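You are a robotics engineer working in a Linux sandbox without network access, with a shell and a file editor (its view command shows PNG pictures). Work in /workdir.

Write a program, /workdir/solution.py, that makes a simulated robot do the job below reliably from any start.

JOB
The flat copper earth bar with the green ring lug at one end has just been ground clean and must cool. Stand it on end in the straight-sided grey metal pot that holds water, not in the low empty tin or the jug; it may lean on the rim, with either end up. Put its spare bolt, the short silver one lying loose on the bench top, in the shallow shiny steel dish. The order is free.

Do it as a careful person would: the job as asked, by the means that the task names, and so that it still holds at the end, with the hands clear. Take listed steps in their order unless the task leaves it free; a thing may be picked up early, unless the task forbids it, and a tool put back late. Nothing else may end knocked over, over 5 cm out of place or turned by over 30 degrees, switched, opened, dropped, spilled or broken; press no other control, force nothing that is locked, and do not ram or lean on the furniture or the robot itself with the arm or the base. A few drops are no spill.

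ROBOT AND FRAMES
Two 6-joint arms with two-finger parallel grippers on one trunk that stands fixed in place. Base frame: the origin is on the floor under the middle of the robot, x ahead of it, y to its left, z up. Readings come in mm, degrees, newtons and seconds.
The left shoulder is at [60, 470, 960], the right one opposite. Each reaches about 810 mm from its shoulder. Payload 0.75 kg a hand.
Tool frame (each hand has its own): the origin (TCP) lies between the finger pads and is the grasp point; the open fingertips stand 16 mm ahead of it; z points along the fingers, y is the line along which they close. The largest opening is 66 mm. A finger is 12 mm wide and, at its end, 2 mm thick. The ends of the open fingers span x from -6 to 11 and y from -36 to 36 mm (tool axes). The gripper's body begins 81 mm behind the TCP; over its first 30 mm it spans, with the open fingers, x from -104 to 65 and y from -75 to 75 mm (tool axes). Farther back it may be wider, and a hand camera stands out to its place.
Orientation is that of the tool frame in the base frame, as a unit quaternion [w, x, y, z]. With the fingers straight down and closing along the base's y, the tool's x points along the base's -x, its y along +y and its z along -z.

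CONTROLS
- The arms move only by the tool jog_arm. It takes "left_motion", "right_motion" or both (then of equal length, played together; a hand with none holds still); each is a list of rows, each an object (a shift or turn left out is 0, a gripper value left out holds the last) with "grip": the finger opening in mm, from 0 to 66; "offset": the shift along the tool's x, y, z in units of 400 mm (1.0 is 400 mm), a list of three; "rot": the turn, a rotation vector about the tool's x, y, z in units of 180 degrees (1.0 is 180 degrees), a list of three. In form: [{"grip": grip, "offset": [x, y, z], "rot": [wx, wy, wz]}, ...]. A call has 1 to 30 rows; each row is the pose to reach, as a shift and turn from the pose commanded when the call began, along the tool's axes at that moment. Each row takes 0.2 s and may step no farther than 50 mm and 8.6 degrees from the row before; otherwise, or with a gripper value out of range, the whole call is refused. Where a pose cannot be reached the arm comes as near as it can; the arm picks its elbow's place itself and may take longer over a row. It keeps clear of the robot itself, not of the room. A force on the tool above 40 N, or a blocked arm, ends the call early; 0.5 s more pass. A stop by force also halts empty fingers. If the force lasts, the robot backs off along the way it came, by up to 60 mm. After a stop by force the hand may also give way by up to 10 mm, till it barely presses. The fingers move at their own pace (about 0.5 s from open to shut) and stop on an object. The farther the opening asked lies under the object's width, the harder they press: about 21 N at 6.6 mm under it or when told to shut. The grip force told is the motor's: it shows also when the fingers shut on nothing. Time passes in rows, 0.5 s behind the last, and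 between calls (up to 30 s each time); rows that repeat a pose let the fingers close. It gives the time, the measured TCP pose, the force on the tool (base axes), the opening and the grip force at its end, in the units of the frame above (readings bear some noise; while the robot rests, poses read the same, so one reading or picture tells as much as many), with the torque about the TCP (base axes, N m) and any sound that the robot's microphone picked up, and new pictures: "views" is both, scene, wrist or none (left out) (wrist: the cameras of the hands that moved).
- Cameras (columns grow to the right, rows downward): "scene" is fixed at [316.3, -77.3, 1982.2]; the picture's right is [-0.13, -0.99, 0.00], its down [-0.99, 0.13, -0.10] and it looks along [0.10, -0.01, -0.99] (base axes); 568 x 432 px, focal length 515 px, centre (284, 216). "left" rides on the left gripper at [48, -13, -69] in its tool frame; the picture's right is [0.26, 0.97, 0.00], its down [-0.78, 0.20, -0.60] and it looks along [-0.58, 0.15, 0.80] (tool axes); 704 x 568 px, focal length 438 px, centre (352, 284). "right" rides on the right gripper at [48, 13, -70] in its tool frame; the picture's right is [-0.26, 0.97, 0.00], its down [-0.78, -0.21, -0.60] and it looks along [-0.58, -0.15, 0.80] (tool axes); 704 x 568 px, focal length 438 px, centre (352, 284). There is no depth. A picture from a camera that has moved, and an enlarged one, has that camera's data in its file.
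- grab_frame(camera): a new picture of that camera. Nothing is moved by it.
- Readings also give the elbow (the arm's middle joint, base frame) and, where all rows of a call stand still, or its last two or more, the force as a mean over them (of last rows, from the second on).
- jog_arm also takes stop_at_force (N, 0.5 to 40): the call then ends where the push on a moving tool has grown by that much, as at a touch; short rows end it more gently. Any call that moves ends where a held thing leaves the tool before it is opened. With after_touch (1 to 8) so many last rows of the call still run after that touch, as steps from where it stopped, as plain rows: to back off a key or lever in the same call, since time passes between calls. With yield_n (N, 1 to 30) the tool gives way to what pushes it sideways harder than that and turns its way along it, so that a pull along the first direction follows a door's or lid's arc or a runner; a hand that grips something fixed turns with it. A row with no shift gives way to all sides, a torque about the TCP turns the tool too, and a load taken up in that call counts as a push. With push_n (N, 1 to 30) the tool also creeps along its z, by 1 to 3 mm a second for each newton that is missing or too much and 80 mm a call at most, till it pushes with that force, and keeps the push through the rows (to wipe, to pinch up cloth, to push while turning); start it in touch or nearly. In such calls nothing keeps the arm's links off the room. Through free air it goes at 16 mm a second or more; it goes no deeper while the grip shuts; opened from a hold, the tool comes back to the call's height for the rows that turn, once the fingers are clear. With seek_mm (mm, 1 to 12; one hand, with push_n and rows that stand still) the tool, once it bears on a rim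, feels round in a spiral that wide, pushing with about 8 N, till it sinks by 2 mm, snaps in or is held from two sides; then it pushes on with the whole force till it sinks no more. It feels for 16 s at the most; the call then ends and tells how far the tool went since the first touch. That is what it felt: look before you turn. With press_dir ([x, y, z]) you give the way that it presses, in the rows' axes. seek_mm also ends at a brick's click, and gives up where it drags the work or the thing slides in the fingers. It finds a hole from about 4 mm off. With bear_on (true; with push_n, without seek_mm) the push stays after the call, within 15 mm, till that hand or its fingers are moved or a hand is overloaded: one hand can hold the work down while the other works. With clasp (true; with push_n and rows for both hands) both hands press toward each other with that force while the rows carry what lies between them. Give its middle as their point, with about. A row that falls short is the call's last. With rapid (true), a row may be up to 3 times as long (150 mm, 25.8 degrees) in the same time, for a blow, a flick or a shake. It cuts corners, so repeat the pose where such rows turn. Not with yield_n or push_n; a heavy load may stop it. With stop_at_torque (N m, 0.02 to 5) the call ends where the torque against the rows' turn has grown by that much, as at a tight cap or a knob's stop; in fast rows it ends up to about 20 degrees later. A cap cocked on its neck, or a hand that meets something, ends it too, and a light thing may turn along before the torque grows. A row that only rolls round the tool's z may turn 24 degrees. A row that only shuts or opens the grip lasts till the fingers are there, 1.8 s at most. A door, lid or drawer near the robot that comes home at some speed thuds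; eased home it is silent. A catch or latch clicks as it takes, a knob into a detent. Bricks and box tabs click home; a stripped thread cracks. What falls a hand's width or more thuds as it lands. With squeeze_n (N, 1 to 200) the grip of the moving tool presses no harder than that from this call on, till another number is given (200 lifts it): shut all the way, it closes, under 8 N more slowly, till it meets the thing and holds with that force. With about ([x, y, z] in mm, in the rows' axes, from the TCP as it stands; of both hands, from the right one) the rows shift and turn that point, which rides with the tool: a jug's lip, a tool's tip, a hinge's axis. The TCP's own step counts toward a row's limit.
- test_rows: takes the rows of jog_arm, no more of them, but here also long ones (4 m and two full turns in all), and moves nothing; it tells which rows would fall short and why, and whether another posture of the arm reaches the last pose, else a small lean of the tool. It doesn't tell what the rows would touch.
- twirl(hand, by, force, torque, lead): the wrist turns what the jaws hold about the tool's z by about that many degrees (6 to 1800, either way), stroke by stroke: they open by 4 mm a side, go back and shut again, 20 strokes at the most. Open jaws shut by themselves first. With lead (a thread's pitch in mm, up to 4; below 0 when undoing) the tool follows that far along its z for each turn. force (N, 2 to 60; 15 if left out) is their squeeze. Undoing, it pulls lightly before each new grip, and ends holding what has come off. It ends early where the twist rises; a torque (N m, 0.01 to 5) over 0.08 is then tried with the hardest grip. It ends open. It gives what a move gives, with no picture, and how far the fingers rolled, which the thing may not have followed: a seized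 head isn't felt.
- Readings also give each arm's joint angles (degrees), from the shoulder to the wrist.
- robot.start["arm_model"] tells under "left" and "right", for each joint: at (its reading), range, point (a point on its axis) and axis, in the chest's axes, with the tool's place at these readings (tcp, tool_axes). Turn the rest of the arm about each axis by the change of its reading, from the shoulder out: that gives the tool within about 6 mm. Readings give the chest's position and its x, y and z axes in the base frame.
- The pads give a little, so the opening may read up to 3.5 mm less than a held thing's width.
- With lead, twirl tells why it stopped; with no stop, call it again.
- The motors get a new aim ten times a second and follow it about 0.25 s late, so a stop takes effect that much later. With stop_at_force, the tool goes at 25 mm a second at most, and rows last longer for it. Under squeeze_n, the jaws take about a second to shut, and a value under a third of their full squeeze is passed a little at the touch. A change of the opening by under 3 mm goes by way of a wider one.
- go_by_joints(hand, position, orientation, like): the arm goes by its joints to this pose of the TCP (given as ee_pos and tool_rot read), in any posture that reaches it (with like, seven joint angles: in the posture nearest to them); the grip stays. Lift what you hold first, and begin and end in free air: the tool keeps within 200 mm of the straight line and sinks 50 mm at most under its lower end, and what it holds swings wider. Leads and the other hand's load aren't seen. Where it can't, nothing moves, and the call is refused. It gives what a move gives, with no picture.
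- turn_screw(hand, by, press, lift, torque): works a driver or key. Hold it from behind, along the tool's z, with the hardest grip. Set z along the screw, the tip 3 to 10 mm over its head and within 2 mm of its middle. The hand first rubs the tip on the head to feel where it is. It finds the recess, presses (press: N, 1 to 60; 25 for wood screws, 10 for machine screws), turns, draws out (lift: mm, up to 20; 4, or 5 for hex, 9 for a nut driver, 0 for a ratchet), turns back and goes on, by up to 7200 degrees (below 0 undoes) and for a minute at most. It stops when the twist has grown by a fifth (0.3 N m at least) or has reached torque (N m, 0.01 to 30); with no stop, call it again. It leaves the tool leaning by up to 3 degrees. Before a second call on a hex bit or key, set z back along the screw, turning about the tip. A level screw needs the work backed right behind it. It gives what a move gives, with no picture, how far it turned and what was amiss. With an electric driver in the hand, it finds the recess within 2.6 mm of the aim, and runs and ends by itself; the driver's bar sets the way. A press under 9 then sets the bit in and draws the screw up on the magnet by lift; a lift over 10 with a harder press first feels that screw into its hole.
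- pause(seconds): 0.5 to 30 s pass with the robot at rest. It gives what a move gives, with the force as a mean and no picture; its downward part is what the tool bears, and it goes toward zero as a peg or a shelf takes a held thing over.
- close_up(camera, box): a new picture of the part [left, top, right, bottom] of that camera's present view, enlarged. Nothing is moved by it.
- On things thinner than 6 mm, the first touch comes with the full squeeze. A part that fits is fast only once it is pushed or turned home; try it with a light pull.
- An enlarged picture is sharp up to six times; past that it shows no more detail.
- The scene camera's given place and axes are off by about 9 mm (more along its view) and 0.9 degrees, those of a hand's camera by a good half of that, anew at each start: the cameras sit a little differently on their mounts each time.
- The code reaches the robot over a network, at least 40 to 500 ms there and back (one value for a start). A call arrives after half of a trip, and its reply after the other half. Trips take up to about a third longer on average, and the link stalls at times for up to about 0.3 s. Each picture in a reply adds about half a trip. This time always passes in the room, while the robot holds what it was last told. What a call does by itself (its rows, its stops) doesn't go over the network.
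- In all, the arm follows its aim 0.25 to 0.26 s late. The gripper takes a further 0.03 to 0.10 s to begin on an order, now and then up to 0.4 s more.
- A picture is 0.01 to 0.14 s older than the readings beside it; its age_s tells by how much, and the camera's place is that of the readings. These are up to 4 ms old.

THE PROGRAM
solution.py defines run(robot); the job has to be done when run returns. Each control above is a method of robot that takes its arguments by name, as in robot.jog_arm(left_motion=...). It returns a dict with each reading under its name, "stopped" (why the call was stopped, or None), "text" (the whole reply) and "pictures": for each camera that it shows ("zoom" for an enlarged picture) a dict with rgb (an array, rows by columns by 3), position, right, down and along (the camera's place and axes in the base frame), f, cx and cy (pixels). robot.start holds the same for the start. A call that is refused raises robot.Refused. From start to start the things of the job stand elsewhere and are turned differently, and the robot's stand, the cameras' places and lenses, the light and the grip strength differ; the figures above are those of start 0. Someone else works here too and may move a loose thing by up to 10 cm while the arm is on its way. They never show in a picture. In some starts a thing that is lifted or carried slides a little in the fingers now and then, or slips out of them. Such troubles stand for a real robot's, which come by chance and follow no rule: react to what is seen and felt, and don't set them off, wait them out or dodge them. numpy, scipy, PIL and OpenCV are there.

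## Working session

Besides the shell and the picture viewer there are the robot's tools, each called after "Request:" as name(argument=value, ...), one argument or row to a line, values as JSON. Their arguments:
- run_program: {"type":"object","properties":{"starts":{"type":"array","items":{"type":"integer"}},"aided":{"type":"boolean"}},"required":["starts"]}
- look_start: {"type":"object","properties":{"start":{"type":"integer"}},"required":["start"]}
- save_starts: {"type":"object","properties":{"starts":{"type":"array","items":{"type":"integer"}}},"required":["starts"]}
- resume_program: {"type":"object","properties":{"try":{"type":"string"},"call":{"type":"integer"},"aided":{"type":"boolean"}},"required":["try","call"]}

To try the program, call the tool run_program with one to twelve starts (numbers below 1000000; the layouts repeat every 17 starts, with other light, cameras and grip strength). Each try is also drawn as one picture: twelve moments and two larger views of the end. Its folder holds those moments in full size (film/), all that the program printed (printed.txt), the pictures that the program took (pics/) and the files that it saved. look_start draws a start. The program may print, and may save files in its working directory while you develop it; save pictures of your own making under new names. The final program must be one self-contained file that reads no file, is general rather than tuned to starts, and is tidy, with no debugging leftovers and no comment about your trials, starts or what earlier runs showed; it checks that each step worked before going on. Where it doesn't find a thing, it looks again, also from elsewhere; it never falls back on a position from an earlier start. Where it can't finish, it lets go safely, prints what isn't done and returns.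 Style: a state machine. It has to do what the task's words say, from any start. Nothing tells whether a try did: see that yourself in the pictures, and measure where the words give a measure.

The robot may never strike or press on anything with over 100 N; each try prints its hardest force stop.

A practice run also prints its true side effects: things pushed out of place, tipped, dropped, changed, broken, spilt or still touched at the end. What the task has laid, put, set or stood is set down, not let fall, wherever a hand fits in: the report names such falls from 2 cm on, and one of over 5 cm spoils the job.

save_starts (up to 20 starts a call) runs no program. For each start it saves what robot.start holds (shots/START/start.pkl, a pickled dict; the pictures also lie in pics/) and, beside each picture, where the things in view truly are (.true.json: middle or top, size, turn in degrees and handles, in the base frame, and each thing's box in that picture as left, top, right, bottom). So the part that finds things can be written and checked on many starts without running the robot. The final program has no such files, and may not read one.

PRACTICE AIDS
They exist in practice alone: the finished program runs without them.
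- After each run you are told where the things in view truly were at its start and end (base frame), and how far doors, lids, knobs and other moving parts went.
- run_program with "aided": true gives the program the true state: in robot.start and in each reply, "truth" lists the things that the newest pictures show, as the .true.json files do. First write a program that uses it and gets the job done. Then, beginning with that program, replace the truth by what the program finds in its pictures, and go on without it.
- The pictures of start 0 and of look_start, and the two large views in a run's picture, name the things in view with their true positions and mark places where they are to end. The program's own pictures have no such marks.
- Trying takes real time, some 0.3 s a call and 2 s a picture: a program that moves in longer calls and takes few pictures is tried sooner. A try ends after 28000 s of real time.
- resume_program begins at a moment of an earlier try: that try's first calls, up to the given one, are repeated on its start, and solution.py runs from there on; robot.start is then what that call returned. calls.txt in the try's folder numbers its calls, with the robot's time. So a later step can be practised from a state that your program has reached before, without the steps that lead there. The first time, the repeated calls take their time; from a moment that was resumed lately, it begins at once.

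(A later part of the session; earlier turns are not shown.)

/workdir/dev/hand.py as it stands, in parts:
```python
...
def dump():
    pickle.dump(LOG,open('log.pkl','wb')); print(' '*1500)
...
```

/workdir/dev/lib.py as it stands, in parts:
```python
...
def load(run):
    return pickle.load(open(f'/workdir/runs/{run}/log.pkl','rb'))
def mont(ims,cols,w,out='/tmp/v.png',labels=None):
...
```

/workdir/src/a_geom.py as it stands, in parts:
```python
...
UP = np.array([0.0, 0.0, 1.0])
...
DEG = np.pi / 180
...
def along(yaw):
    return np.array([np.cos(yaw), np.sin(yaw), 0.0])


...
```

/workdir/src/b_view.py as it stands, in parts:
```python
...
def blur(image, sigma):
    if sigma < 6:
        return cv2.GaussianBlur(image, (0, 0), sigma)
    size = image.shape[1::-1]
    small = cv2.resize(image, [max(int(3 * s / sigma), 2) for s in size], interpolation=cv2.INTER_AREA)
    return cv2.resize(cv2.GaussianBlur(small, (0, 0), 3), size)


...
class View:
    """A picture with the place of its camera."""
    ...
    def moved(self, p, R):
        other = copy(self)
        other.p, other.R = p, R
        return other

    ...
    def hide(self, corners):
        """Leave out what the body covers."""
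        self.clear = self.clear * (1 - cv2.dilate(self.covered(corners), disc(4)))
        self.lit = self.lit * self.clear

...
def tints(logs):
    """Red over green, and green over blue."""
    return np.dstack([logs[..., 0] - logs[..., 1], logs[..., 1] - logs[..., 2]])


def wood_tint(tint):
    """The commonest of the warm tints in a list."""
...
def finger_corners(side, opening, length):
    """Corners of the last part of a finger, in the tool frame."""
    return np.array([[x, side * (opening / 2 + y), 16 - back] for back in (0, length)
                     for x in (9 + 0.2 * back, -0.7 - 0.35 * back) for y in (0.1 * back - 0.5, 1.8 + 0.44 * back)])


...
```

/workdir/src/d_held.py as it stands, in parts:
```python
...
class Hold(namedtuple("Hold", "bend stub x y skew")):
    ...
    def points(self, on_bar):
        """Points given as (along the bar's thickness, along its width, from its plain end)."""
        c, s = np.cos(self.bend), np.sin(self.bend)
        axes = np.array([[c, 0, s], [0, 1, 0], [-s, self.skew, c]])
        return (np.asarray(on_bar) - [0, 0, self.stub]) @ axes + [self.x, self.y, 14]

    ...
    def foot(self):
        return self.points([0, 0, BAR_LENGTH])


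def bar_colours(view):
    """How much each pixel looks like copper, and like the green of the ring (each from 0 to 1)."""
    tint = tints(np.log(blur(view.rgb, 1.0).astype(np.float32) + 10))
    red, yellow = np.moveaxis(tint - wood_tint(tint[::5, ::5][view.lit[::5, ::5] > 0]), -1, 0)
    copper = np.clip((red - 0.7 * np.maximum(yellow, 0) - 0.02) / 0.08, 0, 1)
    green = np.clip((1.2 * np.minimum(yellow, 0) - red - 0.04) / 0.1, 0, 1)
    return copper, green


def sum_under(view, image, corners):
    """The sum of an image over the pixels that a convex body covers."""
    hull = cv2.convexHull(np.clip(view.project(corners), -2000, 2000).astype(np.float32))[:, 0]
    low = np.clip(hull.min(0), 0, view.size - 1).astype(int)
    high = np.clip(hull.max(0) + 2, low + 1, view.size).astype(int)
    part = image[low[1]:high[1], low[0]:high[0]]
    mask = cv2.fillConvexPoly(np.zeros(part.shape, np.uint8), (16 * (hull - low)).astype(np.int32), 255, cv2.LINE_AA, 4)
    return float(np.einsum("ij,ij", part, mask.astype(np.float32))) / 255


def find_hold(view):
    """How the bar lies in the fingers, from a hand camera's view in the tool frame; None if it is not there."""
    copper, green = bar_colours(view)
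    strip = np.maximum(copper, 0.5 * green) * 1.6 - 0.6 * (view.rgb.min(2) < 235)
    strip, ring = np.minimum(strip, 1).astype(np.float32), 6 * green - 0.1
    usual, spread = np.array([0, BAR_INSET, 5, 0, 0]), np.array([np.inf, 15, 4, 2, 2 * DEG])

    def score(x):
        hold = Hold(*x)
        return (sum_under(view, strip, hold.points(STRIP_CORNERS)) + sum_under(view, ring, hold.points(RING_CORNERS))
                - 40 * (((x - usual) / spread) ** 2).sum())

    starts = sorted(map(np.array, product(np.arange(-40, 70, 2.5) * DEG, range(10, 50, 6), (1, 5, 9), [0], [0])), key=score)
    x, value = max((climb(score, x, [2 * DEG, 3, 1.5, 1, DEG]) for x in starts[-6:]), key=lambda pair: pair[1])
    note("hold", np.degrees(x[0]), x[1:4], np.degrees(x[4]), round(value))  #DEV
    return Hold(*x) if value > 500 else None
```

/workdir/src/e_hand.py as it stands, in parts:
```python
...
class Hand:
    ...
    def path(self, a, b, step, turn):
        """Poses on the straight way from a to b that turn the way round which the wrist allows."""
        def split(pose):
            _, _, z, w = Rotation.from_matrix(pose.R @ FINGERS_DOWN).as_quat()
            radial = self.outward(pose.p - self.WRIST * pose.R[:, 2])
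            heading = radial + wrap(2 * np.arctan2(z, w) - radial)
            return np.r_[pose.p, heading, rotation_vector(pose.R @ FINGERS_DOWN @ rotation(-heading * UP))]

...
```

```bash
cd /workdir && cat src/z_dev.py dev/lib.py dev/pics.py dev/env.py dev/build.sh dev/mode.sh dev/s.sh; ls dev; ls runs | tail -15
```

```text
# ---- dev harness
import pickle as _pk, time as _time, sys as _sys, traceback as _tb
_LOG, _TXT = [], []
np.set_printoptions(precision=1, suppress=True, linewidth=200)
def note(*a):
    _TXT.append(' '.join(str(round(float(x), 2)) if isinstance(x, (float, np.floating)) else str(x) for x in a))
def keep(tag, x):
    if tag == 'view':
        x = dict(p=x[0].p, R=x[0].R, lp=x[1].p, lR=x[1].R, pose=tuple(x[2]))
    _LOG.append((tag, x))
def trace(h):
    d, k = h.reply, h.side
    extra = [l[:160] for l in d['text'].split('\n') if not l.startswith(('left_', 'right_', 'time_s', 'chest', 'truth', 'stops so')) and 'joints allow' not in l and l.strip()]
    if not d.get("pictures"): note(f"  [{len(_LOG)-1}] {k[0]} t={d['time_s']:.0f} p={h.pose.p} lag={h.read.p-h.order.p} F={d[k+'_ft_force']} w={h.opening} q={np.delete(d[k+'_joint angles'],2).round().astype(int)}", extra or '')
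class _Spy:
    def __init__(s, r): s._r = r; s.start = r.start; s.Refused = r.Refused; _LOG.append(('start', r.start))
    def __getattr__(s, n):
        f = getattr(s._r, n)
        def call(**k):
            o = f(**k); _LOG.append((n, o))
            if o.get('pictures'):
                t = [t for t in o.get('truth', []) if t['name'] in ('copper earth bar', 'bolt')]
                note(f'  [{len(_LOG)-1}] pic', list(o['pictures']), [(x['name'][-4:], x['centre'], x['yaw'], x['tilt'], x['foot_top_z']) for x in t if x['foot_top_z'][1] > 880] or '')
            return o
        return call
_run = run
def run(robot):
    try:
        _run(_Spy(robot))
    except Exception:
        note(_tb.format_exc()); print(_tb.format_exc()[-300:])
    note('cpu', _time.process_time())
    open('trace.txt', 'w').write('\n'.join(_TXT)); _pk.dump(_LOG, open('log.pkl', 'wb'))
MODE = ""
_Job_init, _locate, _find_target = Job.__init__, Job.locate, Job.find_target
def _init(self, robot):
    if "arm_model" not in robot.start:
        robot.start = dict(robot.start, arm_model={"left": {"point": [None, [60, 470, 0]]}, "right": {"point": [None, [60, -470, 0]]}})
    _Job_init(self, robot)
    if "bolt_only" in MODE: self.searches["bar"] = 99
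    if "bar_only" in MODE: self.searches["bolt"] = 99
def _loc(self, name):
    piece = {"dish": "bolt", "pot": "bar"}.get(name, name)
    if "blind" in MODE and not self.tries[piece] and not self.searches[piece] > 1: return None
    return _locate(self, name)
def _ft(self, view):
    if "lay" in MODE and self.name == "bar" and not getattr(self, "laid", 0):
        self.setbacks += 4; self.laid = 1
        raise Setback("forced")
    return _find_target(self, view)
Job.__init__, Job.locate, Job.find_target = _init, _loc, _ft
_pick_bar = Job.pick_bar
def pick_bar(self):
    if "hem" in MODE and not getattr(self, "hemmed", 0):
        nxt = self.move_bar(); self.hemmed = 1; return nxt
    return _pick_bar(self)
Job.pick_bar = pick_bar
if "probe" in MODE:
    def _probe(self):
        self.survey()
        out = []
        for name, (search, least) in FINDERS.items():
            for rough in search(self.without_vessels(self.scene), *WORK_AREA, 1.8)[:3]:
                if rough.score > 0.7 * least and apart(rough.centre, self.things[name].centre) > 30:
                    f = [t for t in search(self.without_vessels(self.close_up(rough.centre)), rough.centre[:2] - 25, rough.centre[:2] + 25, 0.8) if apart(t.centre, rough.centre) < 25]
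                    out.append(f"{name} {rough.centre[:2].round()} {rough.score:.2f}/{f[0].score if f else 0:.2f}")
        note("PROBE", {k: round(float(t.score), 2) for k, t in self.things.items()}, out)
    Job.run = _probe
import pickle,glob,numpy as np,cv2
from PIL import Image
def load(run):
    return pickle.load(open(f'/workdir/runs/{run}/log.pkl','rb'))
def mont(ims,cols,w,out='/tmp/v.png',labels=None):
    h=max(int(i.shape[0]*w/i.shape[1]) for i in ims); h=min(h,int(w*1.3))
    rows=(len(ims)+cols-1)//cols
    W=np.zeros((h*rows,w*cols,3),np.uint8)
    for k,i in enumerate(ims):
        if i.ndim==2: i=np.dstack([i]*3)
        i=np.clip(i,0,255).astype(np.uint8)
        s=min(w/i.shape[1],h/i.shape[0])
        j=cv2.resize(i,(int(i.shape[1]*s),int(i.shape[0]*s)),interpolation=cv2.INTER_AREA if s<1 else cv2.INTER_CUBIC)
        if labels: cv2.putText(j,str(labels[k]),(3,14),0,0.5,(255,255,0),1)
        W[(k//cols)*h:(k//cols)*h+j.shape[0],(k%cols)*w:(k%cols)*w+j.shape[1]]=j[...,:3]
    Image.fromarray(W).save(out)
from lib import *
import sys
run=sys.argv[1]; cols=int(sys.argv[2]); w=int(sys.argv[3]); L=load(run)
idx=[int(a) for a in sys.argv[4:]]
mont([list(L[i][1]['pictures'].values())[0]['rgb'] for i in idx],cols,w,labels=idx)
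import sys,glob,json,time,pickle
sys.path.insert(0,'/workdir/dev')
from lib import *
note=lambda *a:None
exec(''.join(open(f).read() for f in sorted(glob.glob('/workdir/src/[a-y]_*.py'))))
np.set_printoptions(precision=1,suppress=True,linewidth=170)
LAY=pickle.load(open('/workdir/dev/layouts.pkl','rb'))
NAMES=dict(bar='copper earth bar',pot='quench pot',dish='steel parts dish',bolt='bolt')
def show(f,t):
    if f is None: return 'NONE'
    return '%s %.0f s=%.2f'%(f.centre[:2]-t['centre'][:2],(np.degrees(f.yaw)-t['yaw']+180)%360-180,f.score)
#!/bin/bash
# build.sh dev|final
cd /workdir/src
if [ "$1" = final ]; then cat [a-y]_*.py | grep -v '#DEV' > ../solution.py; else cat [a-z]_*.py > ../solution.py; fi
python3 -c "import ast;ast.parse(open('/workdir/solution.py').read())" && wc -l ../solution.py
#!/bin/bash
sed -i "s/^MODE = .*/MODE = \"$1\"/" /workdir/src/z_dev.py; /workdir/dev/build.sh dev
#!/bin/bash
python3 /workdir/dev/sum.py $@ | grep -v "^back_off" | sed -E 's/SETBACK (.{30}).*/SETBACK \1/; s/bolt_in_dish/BD/g; s/bar_in_pot/BP/g' | cut -c1-300
build.sh
det.py
det2.py
dishviews.py
env.py
hand.py
k0.py
last.sh
layouts.pkl
lib.py
mode.sh
mont.py
moved.py
pics.py
s.sh
sum.py
sum.sh
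t_all.py
t_b2.py
t_bar.py
t_bd.py
t_bolt.py
t_bolt2.py
t_dish3.py
t_dish4.py
t_false.py
t_feat.py
t_fing.py
t_fing2.py
t_fing3.py
t_fing4.py
t_hold.py
t_hold2.py
t_in.py
t_lifts.py
t_reg.py
t_reg2.py
t_round.py
t_scene.py
t_vis.py
t_zoom.py
vis.py
x1.py
x2.py
x3.py
x4.py
x5.py
x6.py
xlib.py
032_start50
032_start55
032_start57
033_start68
033_start69
033_start70
033_start71
033_start72
033_start73
033_start74
033_start77
033_start78
033_start80
033_start81
033_start82
```

```bash
cd /workdir/dev && grep -n -A14 "\[203\]" ../runs/033_start81/trace.txt | cut -c1-220 | head -60; python3 pics.py 033_start81 3 600 203 205 208; cat t_hold2.py
```

```text
324:  [203] pic ['left'] [(' bar', [529.0, 330.0, 1083.0], 8.0, 34, [1033.0, 1134.0]), ('bolt', [429.0, -75.0, 880.0], 80.0, 120, [866.0, 894.0])]
325-hold 23.13 [10.4 -0.2  0.3] 4.72 911
326-look  [-23.1  -2.4  -0.9] [-1.   1.3  4.1] (210, 174) pose [ 453.9  320.2 1127.2]
327-== place_bar
328-  [205] pic ['left'] [(' bar', [528.0, 330.0, 1084.0], 8.0, 34, [1033.0, 1134.0]), ('bolt', [429.0, -75.0, 880.0], 80.0, 120, [866.0, 894.0])]
329-hold 23.17 [10.1 -0.   0.2] 4.66 900
330-look  [-23.2  -2.5  -1.2] [-1.   1.3  4.1] (212, 176) pose [ 453.4  320.1 1126.9]
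331-place [-150.   16.    5.] 76
332-  [207] l t=278 p=[ 391.3  101.7 1165.6] lag=[-4.3  3.2 -2.9] F=[-8.9, 12.9, -10.0] w=17.2 q=[  54   10   66  -24   72 -145] 
333-  [208] pic ['left'] [(' bar', [470.0, 90.0, 1127.0], -17.0, 28, [1085.0, 1170.0]), ('bolt', [429.0, -75.0, 880.0], 80.0, 120, [866.0, 894.0])]
334-hold -16.26 [31.  -1.4  0.1] 0.18 21092
335-look  [-16.1  -2.9  -2.3] [-0.6  1.7  4. ] (201, 186) pose [ 398.5  100.9 1164.8]
336-find pot [(array([419., -36.]), 0, 0.3)]
337-SETBACK the pot is not where it was
338-== back_off
import sys; sys.path.insert(0,'/workdir/dev')
exec(open('/workdir/dev/env.py').read())
ims=[]
for r in sys.argv[1:]:
  for d in sorted(glob.glob(f'/workdir/runs/{r}*')):
    L=pickle.load(open(d+'/log.pkl','rb')); res=[]
    for i,(n,o) in enumerate(L):
        if n!='view' or 'left' not in L[i-1][1].get('pictures',{}): continue
        rep=L[i-1][1]
        if not 13<rep['left_grip_width']<20: continue
        t=[t for t in rep['truth'] if t['name']=='copper earth bar']
        if not t: continue
        t=t[0]; v=View(rep['pictures']['left']).moved(o['lp'],o['lR'])
        for s in(-1,1): v.hide(finger_corners(s,rep['left_grip_width'],65))
        h=find_hold(v)
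        el=t['tilt']*DEG; dvec=np.cos(el)*along(t['yaw']*DEG)+np.sin(el)*UP; dvec=-dvec

        p,R=o['pose']; a=R.T@dvec
        tb=np.degrees(np.arctan2(-a[0],a[2]))
        if h is None: res.append('None'); continue
        foot=p+R@h.foot
        res.append('%d b%.0f/%.0f s%.0f x%.0f dz%.0f'%(i-1,np.degrees(h.bend),tb,h.stub,h.x,foot[2]-t['foot_top_z'][0]))
    print(d[14:],' | '.join(res))
```

View /tmp/v.png

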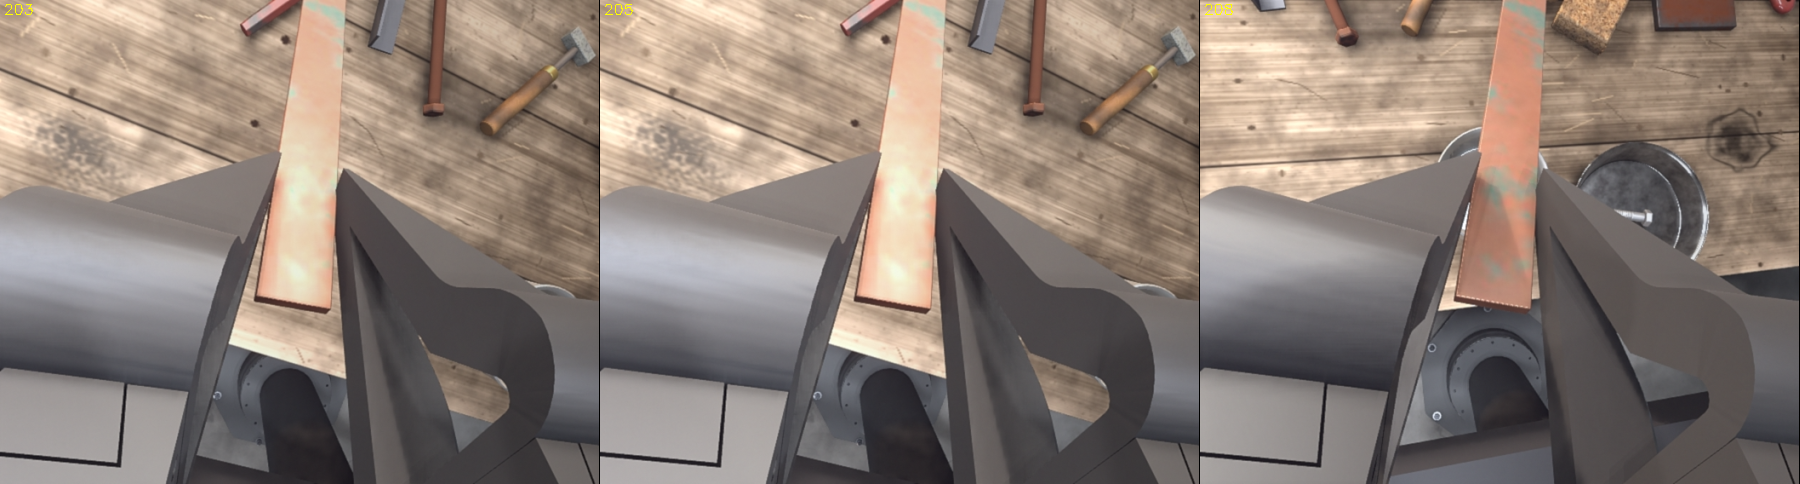

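```bash
cd /workdir/dev && cat > t_hold3.py <<'EOF'
import sys; sys.path.insert(0,'/workdir/dev')
exec(open('/workdir/dev/env.py').read())
import os
from multiprocessing import Pool
def collect(d):
    out=[]
    try: L=pickle.load(open(d+'/log.pkl','rb'))
    except Exception: return out
    for i,(n,o) in enumerate(L):
        if n!='view' or not isinstance(L[i-1][1],dict) or 'left' not in L[i-1][1].get('pictures',{}): continue
        rep=L[i-1][1]
        if not 13<rep['left_grip_width']<20: continue
        t=[t for t in rep.get('truth',[]) if t['name']=='copper earth bar']
        if not t or 'lp' not in o: continue
        t=t[0]
        el=t['tilt']*DEG; dvec=-(np.cos(el)*along(t['yaw']*DEG)+np.sin(el)*UP)
        p,R=o['pose']; a=R.T@dvec
        if a[2]<0: a=-a
        out.append(dict(run=os.path.basename(d),i=i-1,pic=rep['pictures']['left'],lp=o['lp'],lR=o['lR'],w=rep['left_grip_width'],t=t,pose=o['pose'],tb=np.degrees(np.arctan2(-a[0],a[2]))))
    return out
if __name__=='__main__':
    ds=[d for d in sorted(glob.glob('/workdir/runs/0*')) if int(os.path.basename(d)[:3])>=22]
    with Pool(4) as P: S=sum(P.map(collect,ds),[])
    pickle.dump(S,open('/tmp/holds.pkl','wb')); print(len(S))
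EOF
nproc; free -g | head -2; python3 t_hold3.py
```

```text
2
               total        used        free      shared  buff/cache   available
Mem:               3           0           3           0           0           3
189
```

```bash
cd /workdir/dev && cat > t_hold4.py <<'EOF'
import sys; sys.path.insert(0,'/workdir/dev')
exec(open('/workdir/dev/env.py').read())
S=pickle.load(open('/tmp/holds.pkl','rb'))
vals=[]
def note(*a):
    if a[0]=='hold': vals.append(a[-1])
def view(s):
    v=View(s['pic']).moved(s['lp'],s['lR'])
    for k in(-1,1): v.hide(finger_corners(k,s['w'],65))
    return v
if __name__=='__main__':
    t0=time.time(); errs=[]
    for s in S:
        h=find_hold(view(s))
        if h is None: print(s['run'],s['i'],'None',vals[-1],'tb %.0f'%s['tb']); continue
        p,R=s['pose']; foot=p+R@h.foot
        e=np.degrees(h.bend)-s['tb']; errs.append(e)
        if abs(e)>5 or vals[-1]<1500: print(s['run'],s['i'],'b%.0f/%.0f s%.0f x%.0f sk%.1f dz%.0f v%d'%(np.degrees(h.bend),s['tb'],h.stub,h.x,np.degrees(h.skew),foot[2]-s['t']['foot_top_z'][0],vals[-1]))
    print(np.percentile(errs,[0,5,25,50,75,95,100]),np.percentile(vals,[0,5,25,50,75,95,100]),(time.time()-t0)/len(S))
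EOF
python3 t_hold4.py
```

```text
022_start45 190 b-3/72 s25 x-7 sk0.5 dz7 v18191
022_start45 194 b-2/71 s24 x-6 sk0.3 dz7 v17811
022_start45 198 b-1/71 s24 x-7 sk0.4 dz7 v17590
022_start45 202 b-1/71 s24 x-7 sk0.4 dz7 v17484
022_start45 206 b-1/71 s24 x-7 sk0.3 dz7 v17286
022_start45 209 b-1/39 s25 x-7 sk0.5 dz4 v16797
022_start45 212 b-1/22 s24 x-7 sk0.3 dz4 v17048
022_start45 215 b0/10 s24 x-7 sk0.4 dz2 v13799
023_start45 77 b-15/84 s30 x-5 sk0.1 dz7 v28395
023_start45 81 b-3/71 s30 x-4 sk0.2 dz7 v21581
023_start45 85 b-1/70 s30 x-5 sk0.2 dz7 v20407
023_start45 89 b15/54 s30 x-5 sk0.2 dz6 v11108
023_start45 91 b15/54 s30 x-6 sk0.2 dz6 v11051
023_start45 94 b17/45 s29 x-6 sk0.3 dz4 v8868
023_start45 97 b18/36 s28 x-6 sk0.3 dz3 v7698
023_start45 100 b21/26 s29 x-6 sk2.7 dz4 v6752
024_start45 108 b-9/77 s27 x-6 sk0.2 dz7 v24098
024_start45 112 b-3/72 s26 x-7 sk0.1 dz7 v20692
024_start45 116 b0/69 s27 x-6 sk0.2 dz7 v18872
024_start45 120 b27/43 s27 x-7 sk2.4 dz6 v4255
024_start45 122 b27/43 s27 x-7 sk2.4 dz6 v4260
024_start45 125 b27/58 s27 x-7 sk2.5 dz3 v4062
024_start45 128 b27/50 s27 x-8 sk2.5 dz3 v3728
024_start45 131 b28/38 s28 x-8 sk2.3 dz3 v3088
028_start45 140 b-17/-87 s27 x-3 sk1.4 dz-5 v23295
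028_start45 144 b6/64 s25 x-4 sk0.1 dz5 v14516
028_start45 146 b6/64 s25 x-4 sk0.1 dz6 v14567
028_start45 149 b9/35 s25 x-5 sk0.4 dz5 v11968
028_start47 126 b-14/88 s29 x-1 sk1.1 dz-6 v22185
028_start47 130 b9/59 s27 x-2 sk0.0 dz3 v12942
028_start47 132 b9/60 s27 x-2 sk0.0 dz3 v12942
028_start47 135 b9/49 s28 x-1 sk0.1 dz2 v13096
028_start52 154 b7/-25 s29 x10 sk-0.4 dz-6 v14336
028_start52 162 b74/86 s35 x12 sk0.5 dz1 v33427
028_start53 170 b15/-55 s32 x10 sk-1.4 dz7 v11072
028_start53 178 b69/74 s28 x14 sk0.1 dz4 v27842
029_start45 57 b-23/-86 s17 x-5 sk0.3 dz4 v19205
029_start45 61 b11/59 s16 x-6 sk0.3 dz5 v9359
029_start45 63 b11/59 s17 x-5 sk0.1 dz6 v9387
029_start45 66 b11/43 s17 x-6 sk-0.5 dz4 v8923
029_start45 127 b15/55 s36 x7 sk0.1 dz6 v12542
029_start45 129 b15/55 s36 x7 sk0.0 dz6 v12540
029_start45 132 b15/47 s36 x7 sk0.1 dz4 v12218
029_start45 135 b17/34 s34 x7 sk0.2 dz2 v8747
029_start45 138 b18/25 s35 x6 sk1.2 dz2 v8114
029_start47 64 b-17/87 s23 x-4 sk0.2 dz4 v20168
029_start47 68 b13/57 s22 x-4 sk0.1 dz3 v9740
029_start47 70 b13/57 s22 x-4 sk0.1 dz3 v9757
029_start47 73 b13/45 s24 x-4 sk0.3 dz2 v9599
029_start47 132 b9/61 s38 x9 sk-0.0 dz4 v16660
029_start47 134 b9/61 s37 x9 sk-0.1 dz4 v16646
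029_start47 137 b9/48 s38 x9 sk0.2 dz3 v16438
029_start47 140 b9/32 s38 x9 sk-0.2 dz-2 v14917
029_start47 143 b9/21 s38 x9 sk0.2 dz-0 v14457
029_start50 73 b12/-21 s29 x9 sk-0.4 dz4 v9909
029_start50 81 b72/78 s29 x11 sk-0.4 dz5 v31110
033_start68 91 b26/32 s29 x11 sk2.1 dz-1 v4112
033_start68 93 b26/31 s29 x12 sk2.2 dz-1 v4120
033_start68 96 b25/30 s28 x12 sk2.4 dz2 v4032
033_start68 99 b26/31 s28 x12 sk2.5 dz-0 v4069
033_start72 90 b24/19 s33 x6 sk1.9 dz-1 v4483
033_start81 203 b23/89 s10 x-0 sk4.7 dz-77 v911
033_start81 205 b23/89 s10 x-0 sk4.7 dz-77 v900
033_start81 208 b-16/-79 s31 x-1 sk0.2 dz-13 v21092
033_start81 217 b-14/86 s28 x-1 sk-0.1 dz-10 v19080
033_start81 221 b-16/83 s26 x-2 sk-0.9 dz0 v21879
033_start81 225 b-11/78 s26 x-2 sk-1.0 dz0 v20500
033_start81 229 b23/45 s26 x-3 sk0.9 dz-0 v4179
033_start81 231 b23/45 s26 x-3 sk0.4 dz-1 v4214
033_start81 234 b29/48 s26 x-6 sk2.1 dz-1 v2163
033_start81 237 b30/51 s24 x-5 sk1.8 dz-2 v1737
033_start81 240 b31/40 s24 x-6 sk2.1 dz1 v1697
[-104.1  -73.6  -19.3   -0.4    0.1    1.2   70.4] [  900.   4064.8  9402.  12942.  16386.  21621.2 33427. ] 0.6983365659360532
```

```bash
cd /workdir/dev && cat > t_hold5.py <<'EOF'
exec(open('/workdir/dev/t_hold4.py').read().split("if __name__")[0])
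ims=[]
for s in S:
    if (s['run'],s['i']) in (('033_start81',203),('033_start81',240),('033_start68',96),('033_start81',229)):
        v=view(s); c,g=bar_colours(v)
        ims+= [v.rgb,np.dstack([c,g,(v.rgb[...,0]>=245)*0.8])*255]
        if s['i']==203:
            for y in (20,100,180,260,320): print(y,[v.rgb[y,x].tolist() for x in range(300,420,12)])
mont(ims,4,450)
EOF
python3 t_hold5.py
```

```text
20 [[185, 177, 174], [136, 88, 85], [102, 70, 64], [107, 91, 80], [166, 143, 123], [228, 178, 153], [228, 188, 163], [218, 196, 173], [181, 200, 182], [172, 150, 134]]
100 [[166, 143, 123], [195, 171, 148], [199, 175, 152], [180, 155, 135], [232, 200, 177], [230, 189, 159], [229, 190, 161], [229, 188, 159], [227, 188, 160], [199, 175, 154]]
180 [[169, 147, 127], [156, 138, 124], [137, 123, 118], [236, 219, 191], [233, 219, 192], [233, 217, 189], [230, 209, 180], [229, 207, 178], [232, 199, 172], [179, 156, 136]]
260 [[87, 77, 78], [194, 172, 155], [237, 188, 159], [235, 217, 185], [234, 217, 189], [233, 216, 186], [231, 213, 183], [231, 187, 160], [64, 51, 53], [80, 70, 70]]
320 [[197, 175, 153], [237, 178, 151], [236, 200, 175], [234, 219, 193], [233, 238, 219], [233, 226, 198], [232, 205, 177], [230, 179, 155], [174, 154, 138], [68, 59, 60]]
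```

View /tmp/v.png

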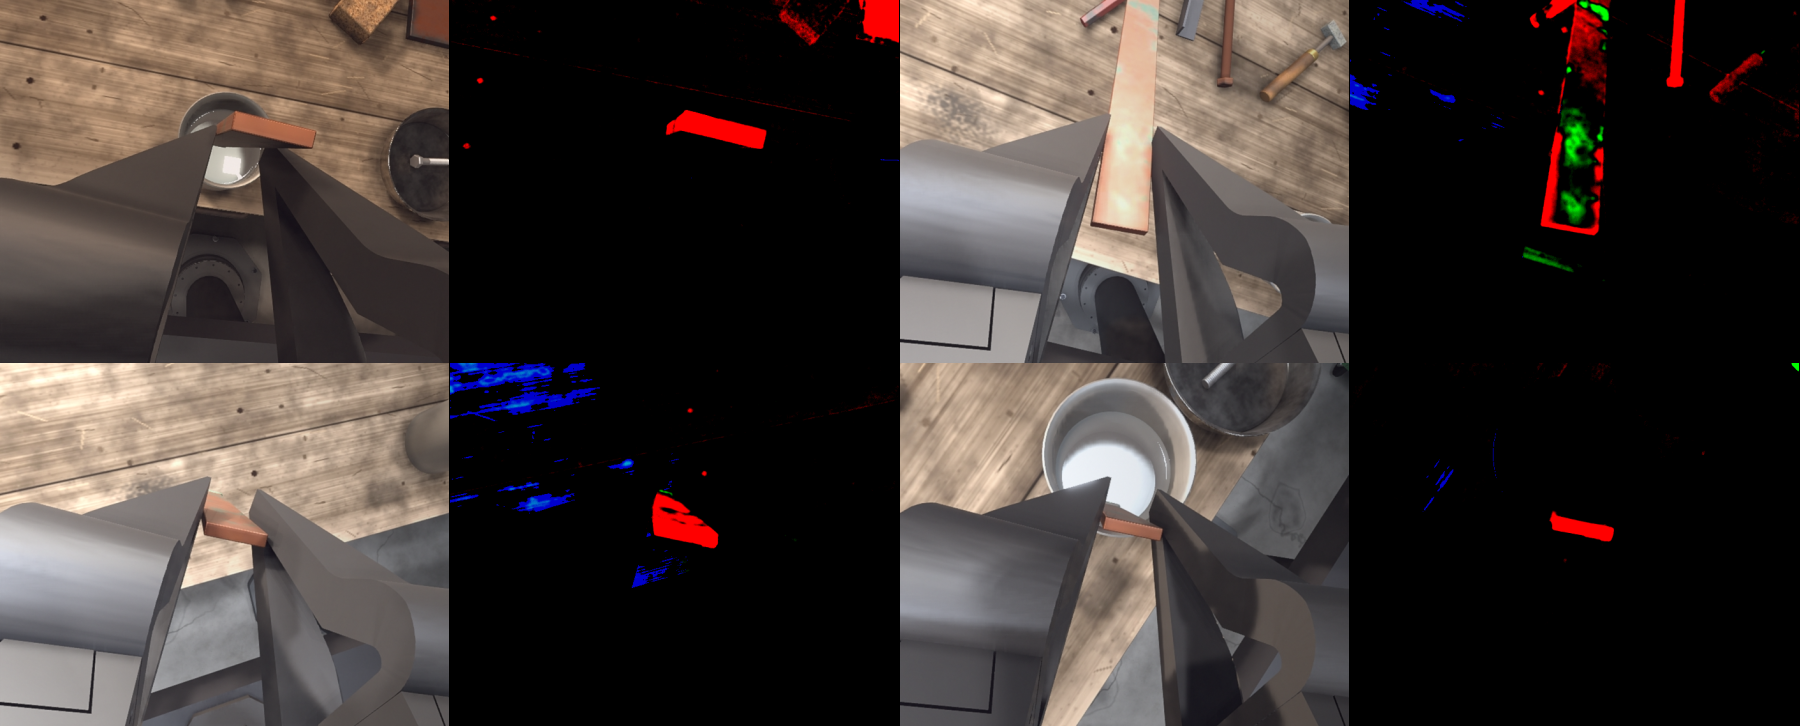

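```bash
cd /workdir/dev && python3 - <<'EOF'
import re
p='/workdir/src/d_held.py'; s=open(p).read()
old='''    strip = np.maximum(copper, 0.5 * green) * 1.6 - 0.6 * (view.rgb.min(2) < 235)
    strip, ring = np.minimum(strip, 1).astype(np.float32), 6 * green - 0.1
'''
new='''    glare = np.clip((view.rgb[..., 0] - 205.0) / 20, 0, 1)
    strip = np.maximum(np.maximum(copper, 0.5 * green) * 1.6 - 0.6, 0.8 * glare - 0.6).astype(np.float32)
    ring = 6 * green * (1 - glare).astype(np.float32) - 0.1
'''
assert old in s
open(p,'w').write(s.replace(old,new))
EOF
python3 - <<'EOF'
s=open('/workdir/dev/t_hold4.py').read()
s=s.replace("e=np.degrees(h.bend)-s['tb']; errs.append(e)","""t=s['t']; el=t['tilt']*DEG; b=R@(h.foot-h.points([0,0,0])); b/=np.linalg.norm(b)
        e=min(np.degrees(np.arccos(min(1,abs(b@(k*np.cos(el)*along(t['yaw']*DEG)+np.sin(el)*UP))))) for k in (-1,1)); errs.append(e); s['tb']=e""").replace("abs(e)>5 or vals[-1]<1500","abs(e)>4.5 or vals[-1]<2500")
open('/workdir/dev/t_hold4.py','w').write(s)
EOF
python3 t_hold4.py
```

```text
023_start45 100 b-3/21 s23 x1 sk-2.6 dz15 v6639
024_start45 131 b9/17 s25 x1 sk-0.7 dz16 v3629
028_start45 140 b-17/6 s27 x-3 sk1.4 dz-5 v23295
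028_start47 126 b-14/6 s29 x-1 sk1.2 dz-6 v22187
033_start68 91 b26/6 s30 x11 sk2.0 dz-0 v4121
033_start68 93 b26/6 s29 x12 sk2.2 dz-1 v4127
033_start68 96 b25/6 s28 x12 sk2.4 dz2 v4032
033_start68 99 b26/5 s28 x12 sk0.3 dz-0 v4181
033_start72 90 b24/5 s33 x6 sk1.9 dz-1 v4483
033_start74 182 b-7/22 s20 x15 sk-4.0 dz11 v8848
033_start81 203 b-16/8 s31 x-2 sk-0.0 dz-12 v10002
033_start81 205 b-16/7 s32 x-0 sk0.2 dz-10 v10064
033_start81 208 b-16/7 s32 x-1 sk0.5 dz-13 v21133
033_start81 217 b-14/6 s28 x-1 sk0.1 dz-10 v19075
033_start81 234 b20/5 s27 x-1 sk2.7 dz7 v2109
033_start81 237 b30/5 s24 x-5 sk1.7 dz-2 v1737
033_start81 240 b10/16 s19 x2 sk-0.0 dz12 v1424
[ 0.   0.1  0.4  0.6  1.1  5.8 22.5] [ 1424.   4148.6  9490.  12942.  16408.  21619.  33435. ] 0.5496539741596848
```

```bash
cd /workdir/dev && cat > t_hold5.py <<'EOF'
exec(open('/workdir/dev/t_hold4.py').read().split("if __name__")[0])
ims=[]
for s in S:
    if (s['run'],s['i']) in (('023_start45',100),('024_start45',131),('033_start74',182),('033_start81',234)):
        v=view(s); c,g=bar_colours(v)
        ims+= [v.rgb,np.dstack([c,g,(v.rgb[...,0]>=220)*0.8])*255]
mont(ims,4,450)
EOF
python3 t_hold5.py
```

```text
(no output)
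```

View /tmp/v.png

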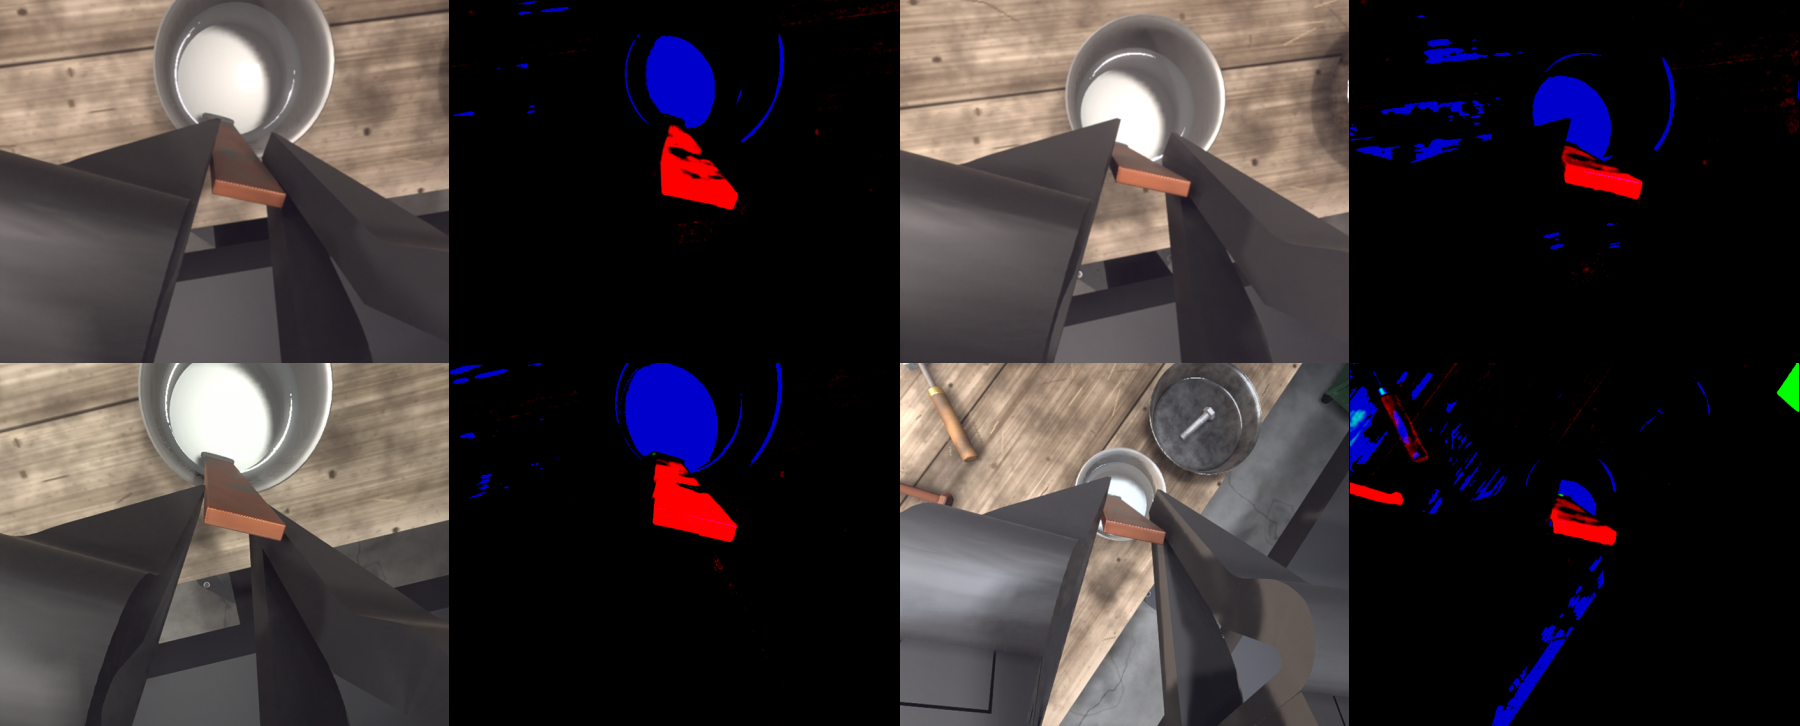

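```bash
cd /workdir/dev && python3 - <<'EOF'
p='/workdir/src/d_held.py'; s=open(p).read()
a=s.index("def bar_colours"); b=s.index("def sum_under")
s=s[:a]+'''def bar_colours(view):
    """How much each pixel looks like the copper strip (glare is left undecided), and like the green ring."""
    logs = np.log(blur(view.rgb, 1.0).astype(np.float32) + 10)
    tint = tints(logs)
    red, yellow = np.moveaxis(tint - wood_tint(tint[::5, ::5][view.lit[::5, ::5] > 0]), -1, 0)
    copper = np.clip((red - 0.7 * np.maximum(yellow, 0) - 0.02) / 0.08, 0, 1)
    green = np.clip((1.2 * np.minimum(yellow, 0) - red - 0.04) / 0.1, 0, 1)
    glare = np.clip((logs[..., 0] - 5.37) / 0.09, 0, 1)
    undecided = glare * np.where(tint.sum(2) > 0.08, 0.37, 0.25).astype(np.float32)
    return 1.6 * np.max([copper, 0.5 * green, undecided], 0) - 0.6, 6 * green * (1 - glare) - 0.1


'''+s[b:]
a=s.index("    copper, green = bar_colours(view)"); b=s.index("    usual, spread")
s=s[:a]+"    strip, ring = bar_colours(view)\n"+s[b:]
open(p,'w').write(s)
EOF
python3 t_hold4.py
```

```text
028_start45 140 b-17/6 s27 x-3 sk1.4 dz-5 v23295
028_start47 126 b-14/6 s29 x-1 sk1.1 dz-6 v22185
033_start68 91 b26/6 s29 x11 sk2.3 dz-1 v4117
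033_start68 93 b26/6 s29 x12 sk2.1 dz-0 v4122
033_start68 96 b25/6 s28 x12 sk2.4 dz2 v4032
033_start68 99 b25/6 s29 x12 sk1.3 dz1 v4130
033_start72 90 b24/5 s33 x6 sk1.9 dz-1 v4483
033_start81 203 b-16/8 s31 x-2 sk-0.0 dz-12 v6438
033_start81 205 b-16/7 s31 x-2 sk-0.0 dz-12 v6419
033_start81 208 b-16/7 s31 x-1 sk0.4 dz-13 v21085
033_start81 217 b-14/6 s28 x-1 sk-0.1 dz-10 v19078
033_start81 234 b29/5 s28 x-5 sk2.0 dz1 v2162
033_start81 237 b30/5 s25 x-5 sk2.1 dz-1 v1735
033_start81 240 b31/5 s23 x-6 sk2.0 dz-0 v1694
[0.  0.1 0.4 0.6 1.  5.5 7.7] [ 1694.   4125.2  9388.  12942.  16392.  21621.2 33431. ] 0.5727082749523184
```

```bash
cd /workdir && dev/mode.sh ""
```

```text
1291 ../solution.py
```

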